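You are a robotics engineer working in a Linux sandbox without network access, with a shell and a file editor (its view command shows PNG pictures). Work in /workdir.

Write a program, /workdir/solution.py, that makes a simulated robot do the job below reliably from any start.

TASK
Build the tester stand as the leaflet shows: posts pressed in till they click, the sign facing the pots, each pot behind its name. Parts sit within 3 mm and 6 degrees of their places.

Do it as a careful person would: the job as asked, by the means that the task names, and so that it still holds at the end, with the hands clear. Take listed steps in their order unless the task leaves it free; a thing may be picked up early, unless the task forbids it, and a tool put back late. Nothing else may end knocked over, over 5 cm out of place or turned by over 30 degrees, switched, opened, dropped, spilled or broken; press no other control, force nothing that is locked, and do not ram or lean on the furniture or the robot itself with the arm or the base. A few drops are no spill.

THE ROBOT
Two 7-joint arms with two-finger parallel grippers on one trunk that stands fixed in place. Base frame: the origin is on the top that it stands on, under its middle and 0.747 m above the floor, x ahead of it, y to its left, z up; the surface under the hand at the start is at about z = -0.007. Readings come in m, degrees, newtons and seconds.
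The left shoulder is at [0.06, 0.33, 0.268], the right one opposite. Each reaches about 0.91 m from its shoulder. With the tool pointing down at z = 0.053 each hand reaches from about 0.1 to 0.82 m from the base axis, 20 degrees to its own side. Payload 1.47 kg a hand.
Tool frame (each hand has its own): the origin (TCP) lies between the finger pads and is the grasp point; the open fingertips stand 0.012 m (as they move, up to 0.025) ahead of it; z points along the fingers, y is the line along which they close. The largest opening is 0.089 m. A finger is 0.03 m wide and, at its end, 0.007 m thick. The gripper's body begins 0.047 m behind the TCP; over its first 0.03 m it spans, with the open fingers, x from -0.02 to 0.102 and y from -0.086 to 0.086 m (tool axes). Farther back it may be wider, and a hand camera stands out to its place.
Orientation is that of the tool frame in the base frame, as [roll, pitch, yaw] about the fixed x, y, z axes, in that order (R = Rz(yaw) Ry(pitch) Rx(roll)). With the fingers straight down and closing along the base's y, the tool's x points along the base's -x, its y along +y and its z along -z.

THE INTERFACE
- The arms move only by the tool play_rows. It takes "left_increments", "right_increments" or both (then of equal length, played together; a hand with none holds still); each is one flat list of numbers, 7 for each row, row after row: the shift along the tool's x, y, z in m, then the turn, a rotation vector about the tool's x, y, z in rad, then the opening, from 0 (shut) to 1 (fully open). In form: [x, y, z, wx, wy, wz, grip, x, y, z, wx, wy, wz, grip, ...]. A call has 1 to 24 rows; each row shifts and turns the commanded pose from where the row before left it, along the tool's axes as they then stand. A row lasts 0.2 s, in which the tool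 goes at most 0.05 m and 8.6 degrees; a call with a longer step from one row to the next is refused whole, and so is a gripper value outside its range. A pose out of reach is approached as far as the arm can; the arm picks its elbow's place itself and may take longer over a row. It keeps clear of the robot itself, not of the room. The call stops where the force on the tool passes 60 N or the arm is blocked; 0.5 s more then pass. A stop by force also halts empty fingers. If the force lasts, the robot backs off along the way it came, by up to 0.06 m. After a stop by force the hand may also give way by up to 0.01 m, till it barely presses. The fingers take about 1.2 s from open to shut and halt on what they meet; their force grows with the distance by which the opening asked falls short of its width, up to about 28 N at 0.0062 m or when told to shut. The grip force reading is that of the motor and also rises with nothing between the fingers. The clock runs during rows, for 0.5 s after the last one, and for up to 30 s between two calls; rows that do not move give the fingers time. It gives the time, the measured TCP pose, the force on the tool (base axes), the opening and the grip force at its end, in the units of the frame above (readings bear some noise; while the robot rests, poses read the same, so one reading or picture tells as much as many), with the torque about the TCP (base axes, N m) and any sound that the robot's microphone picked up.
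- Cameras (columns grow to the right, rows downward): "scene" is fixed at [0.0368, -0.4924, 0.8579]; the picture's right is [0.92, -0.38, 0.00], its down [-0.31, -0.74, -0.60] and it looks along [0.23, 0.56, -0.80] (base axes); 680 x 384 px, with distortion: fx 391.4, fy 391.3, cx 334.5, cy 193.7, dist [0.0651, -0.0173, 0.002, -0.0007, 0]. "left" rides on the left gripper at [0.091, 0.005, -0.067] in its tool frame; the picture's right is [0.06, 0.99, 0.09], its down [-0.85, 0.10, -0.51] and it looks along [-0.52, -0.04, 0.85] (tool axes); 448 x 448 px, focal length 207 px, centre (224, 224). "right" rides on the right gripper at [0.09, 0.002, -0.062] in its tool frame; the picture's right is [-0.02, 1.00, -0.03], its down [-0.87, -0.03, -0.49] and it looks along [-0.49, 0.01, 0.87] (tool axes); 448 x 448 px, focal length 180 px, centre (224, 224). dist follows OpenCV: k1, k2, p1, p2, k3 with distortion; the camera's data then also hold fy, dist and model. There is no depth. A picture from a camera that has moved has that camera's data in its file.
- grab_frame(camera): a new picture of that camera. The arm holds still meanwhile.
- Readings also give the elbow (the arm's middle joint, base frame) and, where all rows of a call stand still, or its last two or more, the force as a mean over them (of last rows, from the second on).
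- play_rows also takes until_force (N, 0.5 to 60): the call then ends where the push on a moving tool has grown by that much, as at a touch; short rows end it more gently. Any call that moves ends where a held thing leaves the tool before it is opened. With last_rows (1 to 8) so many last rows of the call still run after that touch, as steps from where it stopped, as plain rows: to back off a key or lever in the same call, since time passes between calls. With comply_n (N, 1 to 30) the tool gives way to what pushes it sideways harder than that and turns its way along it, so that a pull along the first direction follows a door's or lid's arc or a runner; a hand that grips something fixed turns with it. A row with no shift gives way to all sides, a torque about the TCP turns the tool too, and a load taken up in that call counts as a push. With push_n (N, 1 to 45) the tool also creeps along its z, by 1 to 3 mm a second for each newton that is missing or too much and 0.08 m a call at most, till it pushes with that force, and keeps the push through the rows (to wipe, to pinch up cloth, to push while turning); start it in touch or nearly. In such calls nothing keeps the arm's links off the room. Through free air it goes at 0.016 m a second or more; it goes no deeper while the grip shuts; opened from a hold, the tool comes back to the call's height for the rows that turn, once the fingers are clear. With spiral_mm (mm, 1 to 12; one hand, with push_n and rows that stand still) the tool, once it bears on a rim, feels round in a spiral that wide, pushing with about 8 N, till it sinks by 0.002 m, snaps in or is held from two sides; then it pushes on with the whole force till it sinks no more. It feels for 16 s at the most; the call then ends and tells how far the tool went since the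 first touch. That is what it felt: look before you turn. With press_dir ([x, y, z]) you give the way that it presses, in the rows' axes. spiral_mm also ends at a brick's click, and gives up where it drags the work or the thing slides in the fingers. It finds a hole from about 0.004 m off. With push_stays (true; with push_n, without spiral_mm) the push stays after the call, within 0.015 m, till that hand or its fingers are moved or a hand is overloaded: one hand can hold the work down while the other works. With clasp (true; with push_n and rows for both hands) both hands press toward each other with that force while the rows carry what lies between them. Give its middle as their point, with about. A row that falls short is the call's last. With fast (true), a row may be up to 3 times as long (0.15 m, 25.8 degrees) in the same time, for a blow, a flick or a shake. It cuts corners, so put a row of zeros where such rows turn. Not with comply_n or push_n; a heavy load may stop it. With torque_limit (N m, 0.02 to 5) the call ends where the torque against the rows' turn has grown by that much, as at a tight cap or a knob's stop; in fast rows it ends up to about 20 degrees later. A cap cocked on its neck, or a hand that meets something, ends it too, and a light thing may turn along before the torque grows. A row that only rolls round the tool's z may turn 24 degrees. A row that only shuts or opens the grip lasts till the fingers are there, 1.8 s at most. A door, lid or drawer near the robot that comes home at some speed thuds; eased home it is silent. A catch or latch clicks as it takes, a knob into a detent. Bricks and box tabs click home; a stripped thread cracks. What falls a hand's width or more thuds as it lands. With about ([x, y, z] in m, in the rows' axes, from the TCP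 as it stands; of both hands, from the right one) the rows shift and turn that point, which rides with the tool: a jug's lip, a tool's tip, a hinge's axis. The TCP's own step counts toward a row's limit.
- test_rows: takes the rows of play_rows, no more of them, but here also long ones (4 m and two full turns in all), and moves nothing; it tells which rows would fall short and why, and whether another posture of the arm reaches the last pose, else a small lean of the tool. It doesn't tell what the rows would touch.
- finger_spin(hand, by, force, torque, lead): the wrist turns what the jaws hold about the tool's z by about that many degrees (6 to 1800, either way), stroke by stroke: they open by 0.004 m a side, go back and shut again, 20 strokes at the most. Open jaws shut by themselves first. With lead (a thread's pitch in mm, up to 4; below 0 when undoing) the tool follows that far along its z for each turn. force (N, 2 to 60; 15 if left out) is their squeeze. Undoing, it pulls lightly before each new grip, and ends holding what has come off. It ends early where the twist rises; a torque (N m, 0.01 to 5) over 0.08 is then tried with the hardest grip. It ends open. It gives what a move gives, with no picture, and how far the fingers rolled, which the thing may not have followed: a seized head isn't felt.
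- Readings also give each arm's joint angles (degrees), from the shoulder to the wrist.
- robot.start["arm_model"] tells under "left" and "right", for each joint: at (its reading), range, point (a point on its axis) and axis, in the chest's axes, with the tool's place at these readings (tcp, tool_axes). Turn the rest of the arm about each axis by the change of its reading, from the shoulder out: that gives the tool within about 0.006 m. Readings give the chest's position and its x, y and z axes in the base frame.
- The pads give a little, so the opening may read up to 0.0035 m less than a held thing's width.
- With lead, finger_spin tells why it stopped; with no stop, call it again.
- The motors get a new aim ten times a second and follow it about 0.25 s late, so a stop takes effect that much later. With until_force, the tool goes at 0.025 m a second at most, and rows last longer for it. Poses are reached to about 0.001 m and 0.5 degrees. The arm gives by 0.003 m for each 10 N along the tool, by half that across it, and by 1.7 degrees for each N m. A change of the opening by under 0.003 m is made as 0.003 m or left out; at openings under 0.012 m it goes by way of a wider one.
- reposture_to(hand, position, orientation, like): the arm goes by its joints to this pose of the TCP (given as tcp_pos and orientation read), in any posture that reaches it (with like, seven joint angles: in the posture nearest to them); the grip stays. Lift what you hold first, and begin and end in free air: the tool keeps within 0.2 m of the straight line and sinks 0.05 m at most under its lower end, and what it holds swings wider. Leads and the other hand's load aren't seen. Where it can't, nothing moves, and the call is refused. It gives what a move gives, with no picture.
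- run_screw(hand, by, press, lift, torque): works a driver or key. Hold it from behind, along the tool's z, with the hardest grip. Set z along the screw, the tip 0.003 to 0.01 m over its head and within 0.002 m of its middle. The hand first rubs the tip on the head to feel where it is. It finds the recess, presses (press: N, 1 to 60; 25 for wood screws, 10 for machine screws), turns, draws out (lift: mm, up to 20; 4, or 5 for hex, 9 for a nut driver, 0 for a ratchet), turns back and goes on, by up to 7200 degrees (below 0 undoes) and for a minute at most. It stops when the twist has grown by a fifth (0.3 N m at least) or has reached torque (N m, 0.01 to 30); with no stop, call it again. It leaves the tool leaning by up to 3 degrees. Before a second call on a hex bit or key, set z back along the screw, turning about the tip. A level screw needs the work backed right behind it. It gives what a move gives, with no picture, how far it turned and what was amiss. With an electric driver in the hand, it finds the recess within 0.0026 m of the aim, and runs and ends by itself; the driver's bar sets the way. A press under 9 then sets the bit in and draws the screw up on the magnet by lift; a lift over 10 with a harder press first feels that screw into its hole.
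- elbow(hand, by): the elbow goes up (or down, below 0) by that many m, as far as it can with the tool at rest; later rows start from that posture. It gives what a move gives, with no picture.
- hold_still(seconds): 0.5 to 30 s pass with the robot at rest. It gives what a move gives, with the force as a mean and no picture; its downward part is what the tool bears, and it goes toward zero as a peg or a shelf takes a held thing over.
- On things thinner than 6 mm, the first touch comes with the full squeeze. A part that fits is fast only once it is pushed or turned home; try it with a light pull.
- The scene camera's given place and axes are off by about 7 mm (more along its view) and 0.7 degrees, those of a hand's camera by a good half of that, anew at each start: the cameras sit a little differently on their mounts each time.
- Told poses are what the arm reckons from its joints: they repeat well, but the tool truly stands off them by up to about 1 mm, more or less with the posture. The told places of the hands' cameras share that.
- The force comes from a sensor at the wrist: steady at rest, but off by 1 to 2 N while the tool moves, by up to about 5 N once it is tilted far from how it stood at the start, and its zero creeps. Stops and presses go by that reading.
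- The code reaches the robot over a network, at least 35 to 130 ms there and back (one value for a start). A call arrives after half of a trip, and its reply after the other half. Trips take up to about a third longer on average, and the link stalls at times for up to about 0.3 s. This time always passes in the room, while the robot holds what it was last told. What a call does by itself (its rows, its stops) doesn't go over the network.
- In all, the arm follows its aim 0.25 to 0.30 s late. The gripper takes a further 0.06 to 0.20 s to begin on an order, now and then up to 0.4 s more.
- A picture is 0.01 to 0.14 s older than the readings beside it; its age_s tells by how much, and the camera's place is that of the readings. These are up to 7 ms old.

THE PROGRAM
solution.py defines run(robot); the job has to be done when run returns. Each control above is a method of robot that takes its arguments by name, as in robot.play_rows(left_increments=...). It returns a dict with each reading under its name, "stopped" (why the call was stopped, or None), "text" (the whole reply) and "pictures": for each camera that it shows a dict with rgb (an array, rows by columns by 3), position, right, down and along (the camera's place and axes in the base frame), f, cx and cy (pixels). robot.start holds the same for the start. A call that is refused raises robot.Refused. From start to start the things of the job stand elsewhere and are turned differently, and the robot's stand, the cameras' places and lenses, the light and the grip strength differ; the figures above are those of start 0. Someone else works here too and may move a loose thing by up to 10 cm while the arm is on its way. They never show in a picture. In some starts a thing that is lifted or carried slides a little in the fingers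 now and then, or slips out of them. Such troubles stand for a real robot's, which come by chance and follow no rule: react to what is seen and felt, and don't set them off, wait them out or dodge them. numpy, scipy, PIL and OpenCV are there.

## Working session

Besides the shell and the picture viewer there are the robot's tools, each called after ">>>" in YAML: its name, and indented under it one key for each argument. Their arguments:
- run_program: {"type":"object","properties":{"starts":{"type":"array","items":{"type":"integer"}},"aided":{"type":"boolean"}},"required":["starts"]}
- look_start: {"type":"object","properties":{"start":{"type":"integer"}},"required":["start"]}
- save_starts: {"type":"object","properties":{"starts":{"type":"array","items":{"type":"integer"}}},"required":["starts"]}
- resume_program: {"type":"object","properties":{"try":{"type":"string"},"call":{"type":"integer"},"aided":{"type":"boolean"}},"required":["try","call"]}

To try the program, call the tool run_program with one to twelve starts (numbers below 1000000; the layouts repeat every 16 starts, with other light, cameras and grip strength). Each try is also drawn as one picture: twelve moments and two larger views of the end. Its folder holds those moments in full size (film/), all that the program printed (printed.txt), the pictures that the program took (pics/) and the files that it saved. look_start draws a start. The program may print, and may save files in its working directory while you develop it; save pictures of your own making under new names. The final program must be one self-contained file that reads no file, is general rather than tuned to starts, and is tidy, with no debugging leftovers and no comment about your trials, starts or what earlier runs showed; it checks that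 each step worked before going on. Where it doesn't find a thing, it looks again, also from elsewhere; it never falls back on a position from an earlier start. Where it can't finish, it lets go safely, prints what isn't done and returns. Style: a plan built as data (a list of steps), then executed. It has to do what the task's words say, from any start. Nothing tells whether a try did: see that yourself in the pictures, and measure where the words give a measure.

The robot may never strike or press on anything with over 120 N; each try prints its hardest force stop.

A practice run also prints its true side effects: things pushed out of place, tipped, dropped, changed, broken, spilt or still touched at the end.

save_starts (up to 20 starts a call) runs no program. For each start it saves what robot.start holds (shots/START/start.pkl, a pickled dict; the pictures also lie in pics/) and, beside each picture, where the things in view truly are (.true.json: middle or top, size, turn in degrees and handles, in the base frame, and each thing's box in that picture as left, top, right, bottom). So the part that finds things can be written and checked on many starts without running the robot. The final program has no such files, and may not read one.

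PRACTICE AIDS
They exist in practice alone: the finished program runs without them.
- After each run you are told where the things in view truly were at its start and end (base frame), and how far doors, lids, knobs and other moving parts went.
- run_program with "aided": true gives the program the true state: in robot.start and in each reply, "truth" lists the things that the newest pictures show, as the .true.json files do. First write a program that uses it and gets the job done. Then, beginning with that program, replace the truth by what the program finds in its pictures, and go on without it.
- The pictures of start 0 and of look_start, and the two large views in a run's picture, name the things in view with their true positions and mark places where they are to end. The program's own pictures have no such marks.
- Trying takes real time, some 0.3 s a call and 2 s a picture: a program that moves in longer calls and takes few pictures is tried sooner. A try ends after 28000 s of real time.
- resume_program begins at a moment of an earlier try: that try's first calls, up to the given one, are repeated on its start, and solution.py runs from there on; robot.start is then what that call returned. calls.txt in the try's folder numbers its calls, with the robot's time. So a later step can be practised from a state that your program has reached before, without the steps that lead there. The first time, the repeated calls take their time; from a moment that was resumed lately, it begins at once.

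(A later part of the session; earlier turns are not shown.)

```bash
cd /workdir && cat src/b_vision.py
```

```text
# ---------------------------------------------------------------- pictures

def sample(image, pixels, how=cv2.INTER_LINEAR):
    where = np.ascontiguousarray(pixels, np.float32).reshape(len(pixels), -1, 2)
    return cv2.remap(image, where, None, how).reshape(pixels.shape[:-1] + image.shape[2:])


class View:
    """A picture of a hand camera; `mount` corrects the camera's told pose."""

    def __init__(self, picture, tool, opening, mount):
        self.image = cv2.GaussianBlur(np.asarray(picture["rgb"], np.float32), (0, 0), 0.7)
        axes = np.c_[picture["right"], picture["down"], picture["along"]]
        self.told = frame(Rotation.from_matrix(axes).as_matrix(), picture["position"])
        self.focal, self.centre = picture["f"], np.array([picture["cx"], picture["cy"]]) - 0.5
        self.tool, self.opening = tool, opening
        self.masks, self.screens = {}, []
        self.remount(mount)

    def remount(self, mount):
        self.camera = self.told @ mount
        self.inverse, self.eye = inv(self.camera), place(self.camera)
        free = np.zeros(self.image.shape[:2], np.uint8)
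        free[3:-3, 3:-3] = 1
        self.inside = free > 0
        self.hand = hand_boxes(self.opening)[:11]
        for box in self.hand + np.array([[-MM], [MM]]):
            outline = np.clip(self.pixels(apply(self.tool, box_corners([box]))), -3000, 3000)
            cv2.fillConvexPoly(free, cv2.convexHull(outline.round().astype(np.int32)), 0)
        self.free = free > 0

    def lens(self, points):
        return self.focal * points[..., :2] / np.maximum(points[..., 2:], MM) + self.centre

    def pixels(self, points):
        return self.lens(apply(self.inverse, points))

    def on_level(self, pixels, z):
        """Where the rays through the pixels meet the height z."""
        rays = np.c_[(pixels - self.centre) / self.focal, np.ones(len(pixels))] @ self.camera[:3, :3].T
        return self.eye + rays * (z - self.eye[2]) / np.minimum(rays[:, 2:], -1e-3)

    def index(self, pixels):
        rows, columns = self.free.shape
        return (np.clip(pixels[..., 1] + 0.5, 0, rows - 1).astype(int),
                np.clip(pixels[..., 0] + 0.5, 0, columns - 1).astype(int))

    @cached_property
    def hsv(self):
        hsv = cv2.cvtColor(self.image / 255, cv2.COLOR_RGB2HSV)
        hsv[..., 0] = (hsv[..., 0] + 25) % 360 - 25
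        return hsv

    def mask(self, tint):
        if tint not in self.masks:
            low, high = np.array(tint).T
            mask = cv2.medianBlur(((self.hsv - low) % 360 <= high - low + 1e-3).all(2).astype(np.uint8), 3)
            self.masks[tint] = cv2.morphologyEx(mask, cv2.MORPH_CLOSE, np.ones((5, 5))) > 0
        return self.masks[tint]

    @cached_property
    def edge_distance(self):
        """For each of eight directions, each pixel's distance from an edge that runs across it."""
        image = cv2.GaussianBlur(self.image, (0, 0), 0.6)
        gx, gy = cv2.Sobel(image, -1, 1, 0) / 8, cv2.Sobel(image, -1, 0, 1) / 8
        xx, xy, yy = (gx * gx).sum(2), (gx * gy).sum(2), (gy * gy).sum(2)
        turn = 0.5 * np.arctan2(2 * xy, xx - yy)
        steep = 1000 * np.sqrt(xx + yy) / (20 + image.mean(2))
        edges = cv2.Canny((steep * np.cos(turn)).astype(np.int16), (steep * np.sin(turn)).astype(np.int16),
                          28, 55, L2gradient=True) > 0
        return np.stack([cv2.distanceTransform((~edges | (abs(np.sin(turn - k * np.pi / 8)) > 0.38)).astype(np.uint8),
                                               cv2.DIST_L2, 3) for k in range(8)])

    def nearness(self, poses, edges, tolerance, before_hand=False):
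        """For each pose, how near the edges come to edges of the picture (0 to 1)."""
        scores = [np.zeros(0)]
        for start in range(0, len(poses), 2000):
            stack = self.inverse @ poses[start:start + 2000]
            pixels = self.lens(apply(stack, edges[:, :3]))
            along = self.lens(apply(stack, edges[:, :3] + 1e-4 * edges[:, 3:])) - pixels
            k = np.round(np.arctan2(along[..., 0], -along[..., 1]) * 8 / np.pi).astype(int) % 8
            at = self.index(pixels)
            near = 1 / (1 + (self.edge_distance[(k, *at)] / tolerance) ** 2)
            scores.append(np.where((self.inside if before_hand else self.free)[at], near, 0.35).mean(1))
        return np.concatenate(scores)

    def sees(self, points, others=()):
        """Which points are in the picture, behind neither the hand nor the other things."""
        back = inv(self.tool)
        seen = self.inside[self.index(self.pixels(points))]
        seen &= ~boxes_hide(self.hand, apply(back, self.eye), apply(back, points + MM * unit(self.eye - points)))
        for part, pose in (*others, *self.screens):
            back = inv(pose)
            seen &= ~part.hides(apply(back, self.eye), apply(back, points + 4 * MM * unit(self.eye - points)))
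        return seen

    def match(self, pose, edges, reach):
        """For each edge: the likeliest edge of the picture within reach pixels across it."""
        pixels = self.pixels(apply(pose, edges[:, :3]))
        along = unit(self.pixels(apply(pose, edges[:, :3] + 1e-4 * edges[:, 3:])) - pixels)
        across = np.c_[-along[:, 1], along[:, 0]]
        steps = np.arange(-reach - 1, reach + 1.01, 0.5)
        where = pixels[:, None] + across[:, None] * steps[:, None]
        strips = [sample(self.image, where + along[:, None] * k) for k in (-1, 0, 1)]
        colours = sum(strips) / 3
        light = 20 + colours.mean((1, 2))[:, None]
        steep = norm(colours[:, 2:] - colours[:, :-2], axis=2) / light
        askew = norm(strips[2] - strips[0], axis=2)[:, 2:-2] / (2 * light)
        middle, steps = steep[:, 1:-1], steps[2:-2]
        peak = (middle >= steep[:, 2:]) & (middle > steep[:, :-2]) & self.inside[self.index(where[:, 2:-2])]
        rows, best = np.arange(len(edges)), np.argmax(np.sqrt(middle) * peak * np.exp(-0.5 * (steps / reach) ** 2), 1)
        a, b, c = (steep[rows, best + k] for k in range(3))
        offset = steps[best] + 0.5 * np.clip(0.5 * (a - c) / np.minimum(a - 2 * b + c, -1e-9), -1, 1)
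        square = np.clip(2 - askew[rows, best] / (0.3 * b + 1e-9), 0, 1)
        weight = np.clip((b - 0.02) / 0.05, 0, 1) * peak[rows, best] * square
        return Match(edges[:, :3], pixels + across * offset[:, None], across, offset, weight)


Match = namedtuple("Match", "points pixels across offset weight")
Found = namedtuple("Found", "score pose")
LIKELY, FAIR, CREDIBLE, SURE = 0.48, 0.58, 0.65, 0.75


# ---------------------------------------------------------------- fitting a part to pictures

def edges_in_view(part, pose, view, others):
    edges = part.edges(apply(inv(pose), view.eye))
    seen = view.sees(apply(pose, edges[:, :3]), others)
    return edges[seen], seen.mean()


def fit(part, pose, views, leeway, others=(), reaches=(5, 4, 3, 2, 2), axes=None):
    """Draws a pose onto the pictures' edges.

    leeway holds how far it may be off in each of six ways (mm, degrees), about the part's middle
    and along the given axes, else along those of the room.
    """
    pivot = frame(np.eye(3) if axes is None else axes, place(pose))
    rest, x = inv(pivot) @ pose, np.zeros(6)
    stiffness = (np.array(leeway) * np.repeat([MM, DEG], 3)) ** -2.0
    for reach in reaches:
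        pose = pivot @ twist(x) @ rest
        seen = [(view, edges_in_view(part, pose, view, others)[0]) for view in views]
        matches = [(view, view.match(pose, edges, reach)) for view, edges in seen if len(edges) > 5]
        if not matches:
            break

        def misses(x):
            moved = pivot @ twist(x) @ rest
            return np.concatenate([((view.pixels(apply(moved, m.points)) - m.pixels) * m.across).sum(1)
                                   for view, m in matches])

        miss = misses(x)
        slope = np.stack([(misses(x + 1e-5 * e) - miss) / 1e-5 for e in np.eye(6)], 1)
        for _ in range(3):
            weight = np.concatenate([m.weight for _, m in matches]) / (1 + (2 * miss / reach) ** 2) ** 2
            step = np.linalg.solve(slope.T @ (slope * weight[:, None]) + np.diag(stiffness),
                                   slope.T @ (weight * miss) + stiffness * x)
            x, miss = x - step, miss - slope @ step
    return pivot @ twist(x) @ rest


def agreement(part, pose, view, others=(), within=1.1, by_colour=True):
    """How well a picture bears a pose out (0 to 1), and what share of the part it shows.

    Colour is no guide close to the fingers, where the glossy parts are seen at a slant.
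    """
    edges, share = edges_in_view(part, pose, view, others)
    if len(edges) < 10:
        return 0.0, 0.0
    match = view.match(pose, edges, 2)
    score = np.mean(match.weight * (abs(match.offset) < within))
    if by_colour:
        at = view.index(view.pixels(apply(pose, part.skin)))
        open_skin = view.free[at] & view.sees(apply(pose, part.skin), others)
        score *= min(1, (view.mask(part.tint)[at][open_skin].sum() + 0.5) / (open_skin.sum() + 0.5) / 0.7)
    return float(score), share


def judge(part, pose, views, others=(), by_colour=True):
    """The agreement over several pictures; a part that few of them show counts less."""
    scores, shares = np.array([agreement(part, pose, view, others, by_colour=by_colour) for view in views]).T
    return Found(float(scores @ shares / max(shares.sum(), 0.6 * min(len(views), 2))), pose)


def nearness(part, poses, view, tolerance=2.5, count=50):
    """View.nearness for a part, whose outline depends on the side that it is seen from."""
    eyes = ((view.eye - place(poses))[:, None] @ poses[:, :3, :3])[:, 0]
    if isinstance(part, Round):
        spins = np.tile(np.eye(4), (len(poses), 1, 1))
        x, y = unit(eyes[:, :2] + 1e-9).T
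        spins[:, 0, 0], spins[:, 0, 1], spins[:, 1, 0], spins[:, 1, 1] = x, -y, y, x
        poses, eyes = poses @ spins, np.c_[norm(eyes[:, :2], axis=1), 0 * x, eyes[:, 2]]
        sides = np.round(np.arctan2(eyes[:, 2], eyes[:, 0]) / (10 * DEG))
    else:
        sides = (eyes > 0) @ (1, 2, 4)
    scores = np.zeros(len(poses))
    for side in np.unique(sides):
        edges = part.edges(eyes[sides == side].mean(0))
        scores[sides == side] = view.nearness(poses[sides == side], edges[::max(1, len(edges) // count)], tolerance)
    return scores


def peaks(poses, scores, count, apart):
    """The best poses, no two of them closer together than apart."""
    best = []
    while len(best) < count and len(poses):
        best.append(poses[scores.argmax()].copy())
        far = norm(place(poses) - place(best[-1]), axis=1) > apart
        poses, scores = poses[far], scores[far]
    return best


def coloured(tint, points, views):
    """For each row of points: in how many pictures they show, and what share has the tint there."""
    shown = right = 0
    for view in views:
        at = view.index(view.pixels(points))
        shown, right = shown + view.free[at].mean(1), right + (view.free[at] & view.mask(tint)[at]).mean(1)
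    return shown, right / np.maximum(shown, 1e-6)


def resting_ways(part):
    """The ways in which a part may rest: its turns, and the height of its middle over its foot."""
    if isinstance(part, Round):
        lying = [rz(a) @ ry(90) for a in range(0, 180 if part.reversible else 360, 12)]
        ways = [([np.eye(4)], part.half), (lying, part.radius)]
        return ways if part.reversible else ways + [([rx(180)], part.half)]
    if isinstance(part, Sign):
        return [([rz(a) for a in range(0, 180, 4)], part.half),
                ([rz(a) @ rx(90) for a in range(0, 360, 5)], part.width / 2)]
    return [([rz(a) for a in range(0, 90, 10)], part.half)]


def guesses_by_tint(part, views, spots, table):
    """Likely poses over the spots, for each way of resting in turn."""
    for turns, height in resting_ways(part):
        origins = np.vstack([np.c_[spots, np.full(len(spots), table + height + k * MM)] for k in (3, 10, 18)])
        around = 0.7 * part.skin if len(turns) == 1 else grid((-8 * MM, 0, 8 * MM), (-8 * MM, 0, 8 * MM), [0])
        shown, share = coloured(part.tint, origins[:, None] + around, views)
        keep = np.flatnonzero((shown > 1.2) & (share > 0.2))
        poses = spread(turns, origins[keep[np.argsort(-share[keep], kind="stable")[:250000 // len(turns)]]])
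        poses = np.vstack([some[coloured(part.tint, apply(some, part.skin), views)[1] > 0.65]
                           for some in np.array_split(poses, 20)])
        if len(poses):
            yield peaks(poses, sum(nearness(part, poses, view, count=30) for view in views), 8, 8 * MM)


def shelf_guesses(part, views, spots, table):
    """Likely poses of the shelf: laid every way round the circles that may be its big hole."""
    x, _, radius = np.array(part.holes_mm[0]) * part.k
    turns = [rz(a) @ ry(b) @ shift(-x, 0, -part.half) for a in range(0, 360, 2) for b in (-7, 0, 7)]
    circles = spread([np.eye(4)], np.vstack([np.c_[spots, np.full(len(spots), table + k * MM)] for k in (15, 23, 31, 39)]))
    scores = sum(view.nearness(circles, ring(0, 0, 0, radius)[::3], 2.5) for view in views)
    poses = spread(turns, place(np.array(peaks(circles, scores, 24, 7 * MM))))
    yield peaks(poses, sum(nearness(part, poses, view, 3, 80) for view in views), 5, 6 * MM)


def overlap(a, b):
    """Whether two things take up much the same room."""
    apart = norm(apply(a.pose, a.part.core)[:, None] - apply(b.pose, b.part.core), axis=2).min()
    return apart < max(0.35 * (a.part.width + b.part.width), 0.012)


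def settle(part, pose, views, others, reaches=(6, 4, 3)):
    """Fits a resting part: level if the pictures allow, since most things rest so, else tilted."""
    axis = np.argmax(abs(pose[2, :3]))
    level = aligned(pose, axis, UP * np.sign(pose[2, axis]))
    level = fit(part, level, views, (8, 8, 8, 0.01, 0.01, 8), others, reaches + (2,))
    tilted = fit(part, pose, views, (8, 8, 8, 4, 4, 8), others, reaches + (3, 2, 2))
    level, tilted = judge(part, level, views, others), judge(part, tilted, views, others)
    return tilted if tilted.score > level.score + (0.08 if isinstance(part, Round) else 0.03) else level


def search(part, views, spots, table, others=(), wanted=1):
    """The poses in which the pictures show the part over any of the spots, best first."""
    found = []
    for guesses in (shelf_guesses if isinstance(part, Shelf) else guesses_by_tint)(part, views, spots, table):
        found += [settle(part, pose, views, others) for pose in guesses]
        found = sorted((f for f in found if f.score > LIKELY and f.pose[2, 3] > table),
                       key=lambda f: 0.1 * (f.pose[2, 2] < -0.5) - f.score)
        taken = [thing for thing in others if isinstance(thing.part, Round) and not isinstance(part, Holder)]
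        found = [f for i, f in enumerate(found) if not any(
            overlap(thing, Thing(part, f.pose)) for thing in taken + [Thing(part, g.pose) for g in found[:i]])]
        if sum(f.score > SURE for f in found) >= wanted:
            break
    return found


def centred(part, held):
    """A part's pose in the tool frame, once the flat pads have squared it up between them."""
    if isinstance(part, Round):
        turn = swing(held[:3, 2], held[:3, 2] * (1, 0, 1))
    else:
        turn = swing(held[:3, 1], held[:3, 1] * (0, 1, 0))
    held = frame(twist([0, 0, 0, *turn]) @ held, place(held))
    return shift(0, -held[1, 3], 0) @ held


def fit_held(part, tool, held, views, leeway):
    """Fits a held part, which can only slide and turn along the pads; gives its pose in the tool frame."""
    pose = fit(part, tool @ held, views, (leeway, 0.3, leeway, 0.2, 1.5 * leeway, 0.2), (), (3, 3, 2, 2), tool)
    return Found(judge(part, pose, views, by_colour=False).score, inv(tool) @ pose)


def find_held(part, tool, held, views):
    """Like fit_held, for a part that may have slid far."""
    pad = shift(0, 0, 0.01)
    slides = spread([pad @ ry(a) @ inv(pad) for a in range(-24, 25, 3)], grid(span(-16, 16, 1.6), [0], span(-16, 16, 1.6)) * MM)
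    scores = -2 * norm(place(slides), axis=1) - 0.1 * abs(slides[:, 0, 2])
    for view in views:
        edges = edges_in_view(part, tool @ held, view, ())[0]
        if len(edges) > 10:
            scores += view.nearness(tool @ slides @ held, edges[::1 + len(edges) // 120], 2.5, True)
    finds = [fit_held(part, tool, pose, views, 2) for pose in [held, *peaks(slides @ held, scores, 6, 3 * MM)]]
    return max(finds, key=lambda f: f.score - min(0.06, 0.008 * distance(f.pose, held).sum()))


def find_leaflet(views, table):
    """The leaflet: where the pictures are whiter inside its outline than outside."""
    poses = spread([rz(a) for a in range(-110, -69, 4)], grid(span(0.3, 0.6, 0.01), span(-0.3, 0.5, 0.02), [table]))
    foot = [leaflet_points(span(-0.45, 0.45, 0.06), [up]) for up in (0.03, -0.03)]
    sides = [leaflet_points((-out, out), span(0.05, 0.4, 0.05)) for out in (0.45, 0.55)]
    score = 0
    for view, (inner, outer) in itertools.product(views, (foot, sides)):
        inner, outer = (view.index(view.pixels(apply(poses, points))) for points in (inner, outer))
        white = view.image.min(2)
        score = score + (np.minimum(white[inner] - white[outer], 100) * view.free[inner] * view.free[outer]).mean(1)
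    return Thing(Obstacle(leaflet_points(span(-0.6, 0.6, 0.04), span(0, 1, 0.04))), poses[score.argmax()])


def find_rim(views, middle, level):
    """The rim of the small parts' tray: the outline of what all pictures show in its colour."""
    spots = grid(*[span(-0.2, 0.2, 2 * MM)] * 2, [level]) + (*middle[:2], 0)
    shown, share = coloured(TEAL, spots[:, None], views)
    inside = cv2.morphologyEx(((shown > 1) & (share > 0.9)).astype(np.uint8).reshape(201, 201),
                              cv2.MORPH_OPEN, np.ones((3, 3))).ravel() > 0
    if inside.sum() < 1000:
        return Thing(Obstacle(np.zeros((0, 3))), np.eye(4))
    (x, y), (a, b), turn = cv2.minAreaRect((spots[inside, :2] / MM).astype(np.float32))
    rim = np.vstack([rectangle(0, 0, 0, (a / 2 - inset) * MM, (b / 2 - inset) * MM) for inset in (0, 3)])
    return Thing(Obstacle(rim[:, :3]), shift(x * MM, y * MM, level) @ rz(turn))


# ---------------------------------------------------------------- the base and the cameras

def find_base(view, base, level, sizes):
    """The base in one picture, sought from its green name. Its distance goes with its size."""
    count, labels, stats, _ = cv2.connectedComponentsWithStats(view.mask(GREEN).astype(np.uint8))
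    poses = []
    for label in 1 + np.argsort(-stats[1:, cv2.CC_STAT_AREA])[:5]:
        points = view.on_level(np.argwhere(labels == label)[:, ::-1], level)
        (x, y), (a, b), turn = cv2.minAreaRect((points[:, :2] / MM).astype(np.float32))
        if 45 < max(a, b) < 95 and 10 < min(a, b) < 32:
            turns = [rz(turn + 90 * (a < b) + flip + more) @ shift(-p * base.k, -q * base.k, -base.half)
                     for flip in (0, 180) for more in range(-8, 9) for p, q, _, _ in base.prints_mm]
            poses.append(spread(turns, view.eye + (np.array([x * MM, y * MM, level]) - view.eye) / sizes[:, None]))
    if not poses:
        return Found(0.0, None)
    poses = np.vstack(poses)
    found = []
    for pose in peaks(poses, nearness(base, poses, view, 3, 150), 3, 4 * MM):
        pose = fit(base, pose, [view], (20, 20, 20, 0.1, 0.1, 3), reaches=(8, 6, 5, 4))
        pose = fit(base, pose, [view], (20, 20, 20, 2, 2, 2), reaches=(4, 3, 2, 2))
        found.append(judge(base, pose, [view]))
    return max(found, key=lambda f: f.score)


Calibration = namedtuple("Calibration", "mount pose scale misfit")


def solve_mount(sightings, scale=None):
    """A camera's mount, the base's pose and (unless given) the kit's scale, from pictures of the base."""
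    views = [view for view, _ in sightings]
    points = [edges_in_view(Base(1), pose, view, ())[0][:, :3] for view, pose in sightings]
    pixels = [view.pixels(apply(pose, p)) for (view, pose), p in zip(sightings, points)]

    def misses(x):
        stand = shift(*x[6:9]) @ rz(x[9])
        return np.concatenate([(view.lens(apply(inv(view.told @ twist(x)) @ stand, p * (scale or x[10]))) - q).ravel()
                               for view, p, q in zip(views, points, pixels)])

    pose = sightings[0][1]
    result = least_squares(misses, np.r_[np.zeros(6), place(pose), heading(pose[:3, 0]), 1], method="lm")
    x = result.x
    return Calibration(twist(x), shift(*x[6:9]) @ rz(x[9]), scale or x[10], np.sqrt(np.mean(result.fun ** 2)))


def refit_sightings(sightings):
    """Each picture's own pose of the base, begun from where the clearest pictures agree on it."""
    mount, stand, scale, _ = solve_mount([(view, found.pose) for view, found in sightings if found.score > 0.9])
    for view, _ in sightings:
        seen = inv(view.told @ mount) @ stand
        found = judge(Base(1), fit(Base(1), view.told @ frame(seen, place(seen) / scale), [view],
                                   (20, 20, 20, 2, 2, 2), reaches=(3, 2, 2)), [view])
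        if found.score > SURE:
            yield view, found.pose
```

```bash
cd /workdir && cat src/c_motion.py
```

```text
# ---------------------------------------------------------------- the arms

DOWN = ry(180)
UPPER_ARM, FOREARM, WRIST_OFFSET, TOOL_LENGTH = 0.298, 0.351, 0.076, 0.247
UPPER_KINK, FOREARM_KINK = 10.2, 12.7
INNER_REACH = 0.24
CEILING = 0.29
SIDE_STIFFNESS = 6.7 / MM


class Trouble(Exception):
    """A step went wrong in a way that another attempt may mend."""


def pointing(yaw, lean=0):
    """The fingers down; at yaw 0 the camera is on the robot's side, and a lean tips them away from it."""
    return rz(yaw) @ ry(-lean) @ DOWN


def tilt_and_yaw(pose):
    tilt = swing(-UP, pose[:3, 2])
    return tilt, heading((twist([0, 0, 0, *-tilt]) @ pose @ DOWN)[:3, 0])


def step_between(a, b):
    """The shift and rotation vector from pose a to pose b, in the axes of a."""
    step = inv(a) @ b
    return np.r_[place(step), Rotation.from_matrix(step[:3, :3]).as_rotvec()]


def distance(a, b):
    """How far two poses are apart, in mm and in degrees."""
    step = step_between(a, b)
    return np.array([norm(step[:3]) / MM, norm(step[3:]) / DEG])


def dot(a, b):
    return (a * b).sum(-1, keepdims=True)


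def corner(a, b, opposite):
    """The angle between the sides a and b of a triangle."""
    return np.arccos(np.clip((a * a + b * b - opposite * opposite) / (2 * a * b), -1, 1))


def bounds(part):
    return np.array([[part.cloud.min(0), part.cloud.max(0)]])


def gaps(boxes, pose, cloud):
    """box_gaps for boxes that ride on a pose; points far from all of them are passed over."""
    points = apply(inv(pose), cloud)
    near = ((points > boxes[:, 0].min(0) - 0.03) & (points < boxes[:, 1].max(0) + 0.03)).all(1)
    return box_gaps(boxes, points[near])


HAND_BODY = hand_boxes(FULL_OPENING)[10:]
Posture = namedtuple("Posture", "slew lift swivel elbow twist bend roll")


class Arm:
    """One arm. `pose` is the tool's measured pose, `aim` the commanded one, `load` what it holds."""

    def __init__(self, robot, name):
        self.robot, self.name, self.side = robot, name, 1 if name == "left" else -1
        self.shoulder = np.add(robot.start["chest position"], robot.start["arm_model"][name]["point"][0])
        self.neighbour = self.shoulder * (1, -1, 1) + grid((0, 0.03, 0.06), [0], (0, -0.06))
        self.mount, self.clicks, self.parked, self.load = np.eye(4), 0, False, None
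        self.read(robot.start)
        self.aim, self.grip = self.pose, self.opening
        self.eye = apply(inv(self.pose), robot.start["pictures"][name]["position"])

    def read(self, reply):
        def reading(key):
            return np.array(reply[f"{self.name}_{key}"], float)

        turn = Rotation.from_euler("xyz", reading("orientation"), degrees=True)
        self.pose = frame(turn.as_matrix(), reading("tcp_pos"))
        self.force, self.elbow, self.opening = reading("contact_force"), reading("elbow"), float(reading("opening"))
        self.clicks += any(word in str(reply.get("heard")) for word in ("snap", "click"))

    def view(self):
        picture = self.robot.grab_frame(camera=self.name)["pictures"][self.name]
        return View(picture, self.pose, self.opening, self.mount)

    def holds(self, part):
        return self.grip == 0 and max(0.4 * part.width, part.width - 4 * MM) < self.opening < part.width + 5 * MM

    def bearing(self, point):
        return heading(point - self.shoulder)

    def posture(self, poses):
        """The joint angles at a pose, or at each of a stack of poses, with the elbow straight up."""
        x, y, z = (poses[..., :3, k] for k in range(3))
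        flange = place(poses) - TOOL_LENGTH * z - self.shoulder
        forearm = unit(unit(flange * (1, 1, 0)) - UP)
        for _ in range(8):
            wrist = flange - WRIST_OFFSET * unit(forearm - z * dot(forearm, z))
            out, stretch = unit(wrist * (1, 1, 0)), norm(wrist, axis=-1, keepdims=True)
            lift = np.arccos(wrist[..., 2:] / stretch) - corner(UPPER_ARM, stretch, FOREARM) - UPPER_KINK * DEG
            elbow = np.pi - corner(UPPER_ARM, FOREARM, stretch) + (UPPER_KINK + FOREARM_KINK) * DEG
            forearm = unit(forearm + 3 * (out * np.sin(lift + elbow) + UP * np.cos(lift + elbow)))
        across = np.cross(UP, out)
        twist = np.arctan2(dot(z, across), dot(z, np.cross(across, forearm)))
        angles = (-self.side * np.arctan2(out[..., 1:2], out[..., :1]), lift, 0 * lift, elbow, -self.side * twist,
                  np.arccos(dot(forearm, z)), self.side * np.arctan2(dot(forearm, y), dot(forearm, x)))
        return Posture(*(a[..., 0] / DEG for a in angles))

    def crowding(self, poses):
        """By how much the hand comes too near the other arm's shoulder at each pose."""
        points = ((self.neighbour - place(poses)[..., None, :]) @ poses[..., :3, :3])[..., None, :]
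        out = np.maximum(np.maximum(HAND_BODY[:, 0] - points, points - HAND_BODY[:, 1]), 0)
        return np.maximum(0.075 - norm(out, axis=-1).min((-1, -2)), 0)

    def strain(self, poses):
        """How awkward each pose is for the arm; infinite where it is out of the question."""
        slew, _, _, elbow, twist, bend, roll = self.posture(poses)
        tilt = np.arccos(np.clip(-poses[..., 2, 2], -1, 1)) / DEG
        strain = (tilt / 50) ** 2 + tilt / 40 + abs(roll) / 600 + np.maximum(abs(roll) - 140, 0) / 20
        strain += np.maximum(30 - bend, 0) / 10 + np.maximum(elbow - 176, 0) / 3 + self.crowding(poses) / 0.01
        possible = (tilt < 96) & (abs(slew) < 110) & (45 < elbow) & (elbow < 188) & (abs(twist) < 135)
        possible &= poses[..., 2, 3] - TOOL_LENGTH * (1 + poses[..., 2, 2]) < CEILING + MM
        return np.where(possible & (bend > 12) & (abs(roll) < 168), strain, np.inf)

    def outline(self):
        """Points on the hand and the forearm as they stand."""
        wrist = apply(self.pose, (0, 0, -TOOL_LENGTH))
        forearm = wrist + span(0, 1, 0.06)[:, None, None] * (self.elbow - wrist) + 0.05 * grid(*[(-1, 1)] * 3)
        return np.vstack([apply(self.pose, Hand(self.opening).cloud), forearm.reshape(-1, 3)])

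    def outward(self, pose):
        """The pose, moved away from a shoulder if it is too near for the hand to turn there."""
        out = (place(pose) - self.shoulder) * (1, 1, 0)
        pose = shift(*unit(out) * max(0, INNER_REACH - norm(out))) @ pose
        while self.crowding(pose) > 0:
            pose = shift(0.007, 0.007 * self.side, 0) @ pose
        return pose

    def crossing(self, start, end, shares):
        """Poses on the way from one pose to another; the hand turns the way in which the wrist has room."""
        (tilt, yaw), (end_tilt, end_yaw) = tilt_and_yaw(start), tilt_and_yaw(end)
        here, there = self.posture(start), self.posture(end)
        rough = self.side * (there.roll - here.roll - there.slew + here.slew)
        turn = rough + wrap(end_yaw - yaw - rough)
        a, b = np.r_[place(start), tilt], np.r_[place(end), end_tilt]
        return [self.outward(twist(a + (b - a) * t) @ pointing(yaw + turn * t)) for t in shares]

    def rows(self, poses):
        steps = [step_between(a, b) for a, b in zip([self.aim, *poses], poses)]
        grip = min(1.0, self.grip / FULL_OPENING)
        return {f"{self.name}_increments": [float(value) for step in steps for value in (*step, grip)]}

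    def reaches(self, pose):
        return "every row is in reach" in self.robot.test_rows(**self.rows([pose]))["text"]

    def divided(self, waypoints, pace):
        """The waypoints cut into rows of at most pace mm."""
        poses = []
        for a, b in zip([self.aim, *waypoints], waypoints):
            count = int(np.ceil((distance(a, b) / (pace, 8.2)).max() - 1e-4))
            poses += [a @ twist(step_between(a, b) * (k + 1) / count) for k in range(count)]
        return poses

    def play(self, poses, **options):
        """Plays a row for each pose; gives the reason if the robot stops before the last."""
        for start in range(0, len(poses), 24):
            reply = self.robot.play_rows(**self.rows(poses[start:start + 24]), **options)
            self.read(reply)
            if reply["stopped"]:
                return reply["stopped"]
            self.aim = poses[start:start + 24][-1]
        return None

    def check_arrival(self, pose, stopped):
        miss = distance(self.pose, pose)
        self.aim = self.pose if stopped or (miss > (1.2, 0.8)).any() else pose
        if stopped or (miss > (8, 4)).any():
            raise Trouble(f"the {self.name} arm stopped: {stopped or 'it fell short'}")

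    def move(self, *waypoints, pace=40):
        """Goes through free air in straight lines."""
        if any(distance(self.aim, pose).max() > 0.05 for pose in waypoints):
            self.check_arrival(waypoints[-1], self.play(self.divided(waypoints, pace) + [waypoints[-1]]))

    def swing_to(self, pose):
        """Goes through free air by the joints, which keeps the elbow up."""
        orientation = Rotation.from_matrix(pose[:3, :3]).as_euler("xyz", degrees=True)
        try:
            reply = self.robot.reposture_to(hand=self.name, position=place(pose).tolist(),
                                            orientation=orientation.tolist(), like=list(map(float, self.posture(pose))))
        except self.robot.Refused:
            self.move(*self.crossing(self.aim, pose, (0.25, 0.5, 0.75)), pose, pace=30)
        else:
            self.read(reply)
            self.check_arrival(pose, reply["stopped"])

    def steady(self, pose):
        """Goes to a pose close by, then takes up what the joints' friction leaves over."""
        self.move(pose, pace=10)
        if (distance(self.pose, pose) > (0.3, 0.3)).any():
            self.play([self.aim @ inv(self.pose) @ pose] * 2)
        self.aim = frame(pose, (*place(pose)[:2], self.pose[2, 3]))

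    def lower(self, depth, force, pace):
        """Goes straight down, but stops at a touch; tells whether it touched."""
        stopped = self.play(self.divided([raised(self.aim, -depth)], pace), until_force=force)
        if stopped:
            self.aim = raised(self.aim, self.pose[2, 3] - self.aim[2, 3])
        return bool(stopped)

    def push(self, free_force, limit):
        """Pushes down harder and harder, taking up the arm's sideways give, till it clicks or the limit is reached."""
        clicks, start = self.clicks, self.pose
        for _ in range(22):
            load = self.force - free_force
            if self.clicks > clicks or load[2] > limit or distance(start, self.pose)[0] > 12:
                break
            aside = place(start) - place(self.pose) + load / SIDE_STIFFNESS
            self.play([shift(*aside[:2], -1.8 * MM) @ self.aim] * 2)

    def feel_round(self):
        """Lets a part that bears on a rim feel for its hole."""
        self.play([self.aim] * 6, push_n=10, spiral_mm=4, press_dir=(-self.aim[2, :3]).tolist())
        self.aim = self.pose

    def rise(self, height, pace=20):
        """Goes straight up, also out of a touch."""
        stopped = self.play(self.divided([raised(self.aim, height)], pace) + [raised(self.aim, height)])
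        if stopped or (distance(self.pose, self.aim) > (1.2, 0.8)).any():
            self.aim = self.pose

    def open_to(self, width):
        if abs(width - self.grip) > MM:
            self.grip = width
            self.play([self.aim] * 2)

    def outlook(self, target, yaw, reach, lean, ahead):
        """The pose from which the camera sees the target from that far, so many degrees toward the fingers."""
        turn = pointing(yaw, lean)
        return self.outward(frame(turn, target - apply(turn, self.eye + reach * ry(-ahead)[:3, 2])))

    def travel(self, end, cloud):
        """Goes to a pose by the lowest arch that keeps the hand and its load clear of the cloud."""
        riders = [(hand_boxes(max(self.grip, self.opening)), np.eye(4))]
        if self.load:
            riders.append((bounds(self.load.part), self.load.pose))
        best = -np.inf
        for height in span(min(self.aim[2, 3], end[2, 3], CEILING), CEILING, 0.012):
            ends = [raised(pose, max(0, height - pose[2, 3])) for pose in (self.aim, end)]
            arch = [ends[0], *self.crossing(*map(self.outward, ends), span(0, 1, 0.04)), ends[1]]
            room = min(gaps(boxes, pose @ seat, cloud).min() for pose in arch for boxes, seat in riders)
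            if room > best:
                best, (up, a, *_, b, over) = room, arch
            if room > 0.02:
                break
        legs = max(1, norm(place(b) - place(a)) / 0.14, angle(a[:3, 2], b[:3, 2]) / 25)
        self.parked = False
        self.move(up, a, pace=30)
        for pose in self.crossing(a, b, span(0, 1, 1 / legs)[1:]):
            self.swing_to(pose)
        self.move(over, end, pace=30)


# ---------------------------------------------------------------- choosing grips

PAD_MIDDLE = 14 * MM
PAD_CORNERS = np.array([(11, 14), (16, 10.5)]) * MM
Site = namedtuple("Site", "pose cloud floor")
Option = namedtuple("Option", "cost tool opening")


def ways_to_hold(part, sideways):
    """Ways to hold a part: a cost, and the tool's pose in the part's frame.

    A hold for a round part on its side puts the pads' lowest corner past the part's axis, at so
    many mm along it.
    """
    pads = []
    if sideways:
        for (along, cost), lean, (floor, more) in itertools.product(
                part.corners_mm, (35, 42, 50, 58, 65, 72, 80, 90), ((2.5 * MM, 0), (7.5 * MM, 1.2))):
            across, down = (PAD_CORNERS @ ry(lean)[::2, ::2].T * (1, -1)).T
            low = across.argmax()
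            pads.append((cost + more, 0, across[low] - part.width / 2 + floor, along * part.k - down[low], lean))
    else:
        for (rank, tips), along, lean in itertools.product(enumerate(part.tips_mm), part.along_mm, (0, 8, 16, 24)):
            height = tips * part.k + (PAD_CORNERS @ (np.sin(lean * DEG), np.cos(lean * DEG))).max()
            pads.append((0.5 * rank + abs(along) / 60, along * part.k, 0, height, lean))
    for cost, along, aside, height, lean in pads:
        for way, spin in itertools.product((1, -1) if lean else (1,), (0,) if len(part.same) > 1 else (0, 180)):
            pad = shift(along, 0, height) @ rz(spin) @ shift(way * max(0, aside), 0, 0) @ ry(way * lean)
            yield cost, pad @ DOWN @ shift(0, 0, PAD_MIDDLE - fingertip(part.width))


def options(arm, part, hold, site, plays):
    """The ways in which the hand can have a part at a site in that hold, best first."""
    part_poses = site.pose @ part.same
    tools = part_poses @ hold
    costs = np.where(abs(tools[:, 2, 1]) < (0.08 if abs(site.pose[2, 2]) < 0.5 else 0.3), arm.strain(tools), np.inf)
    found = []
    for index in np.flatnonzero(costs < np.inf):
        tool, rated = tools[index], []
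        if gaps(hand_boxes(part.width)[:2], tool, site.cloud).min() < -MM:
            continue
        for play in plays:
            boxes = hand_boxes(part.width + 2 * play)
            room = gaps(boxes, tool, site.cloud)
            body = min(room[FINGER_BOXES:].min(), gaps(boxes[10:], hold, part.cloud).min() + 4 * MM,
                       apply(tool, box_corners(boxes[FINGER_BOXES:]))[:, 2].min() - site.floor)
            fingers = room[:FINGER_BOXES].min()
            if fingers > 0.7 * MM and body > 4 * MM:
                cramp = max(0, 1 - fingers / 0.007) + max(0, 1 - body / 0.02) + 0.4 * (1 - play / plays[0])
                rated.append(Option(costs[index] + 2.5 * cramp, tool, part.width + 2 * play))
                if cramp == 0:
                    break
        found += sorted(rated, key=lambda option: option.cost)[:1]
    return sorted(found, key=lambda option: option.cost)


def transfers(arm, part, sources, target):
    """The options (each with its source's pose) for taking a part so that it can be set down at the target."""
    pairs = []
    for source in sources:
        sideways = isinstance(part, Round) and min(abs(source.pose[2, 2]), abs(target.pose[2, 2])) < 0.6
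        for cost, hold in sorted(ways_to_hold(part, sideways), key=lambda entry: entry[0]):
            least = cost + sum(arm.strain(site.pose @ part.same @ hold).min() for site in (source, target))
            if least < min([20] + [pair[0] + 1 for pair in pairs]):
                picks = options(arm, part, hold, source, (8 * MM, 5 * MM, 3 * MM))[:4]
                puts = options(arm, part, hold, target, (3.5 * MM,))[:1] if picks else []
                pairs += [(cost + pick.cost + put.cost, source.pose, pick) for pick in picks for put in puts]
    return [pair[1:] for pair in sorted(pairs, key=lambda pair: pair[0])]


def level_grip(part, goal, held, tool):
    """The tool's pose that has a held part at its goal; for a round part, the one nearest to `tool`."""
    if isinstance(part, Round):
        goal = frame(aligned(tool @ held, 2, goal[:3, 2]), place(goal))
    return goal @ inv(held)
```

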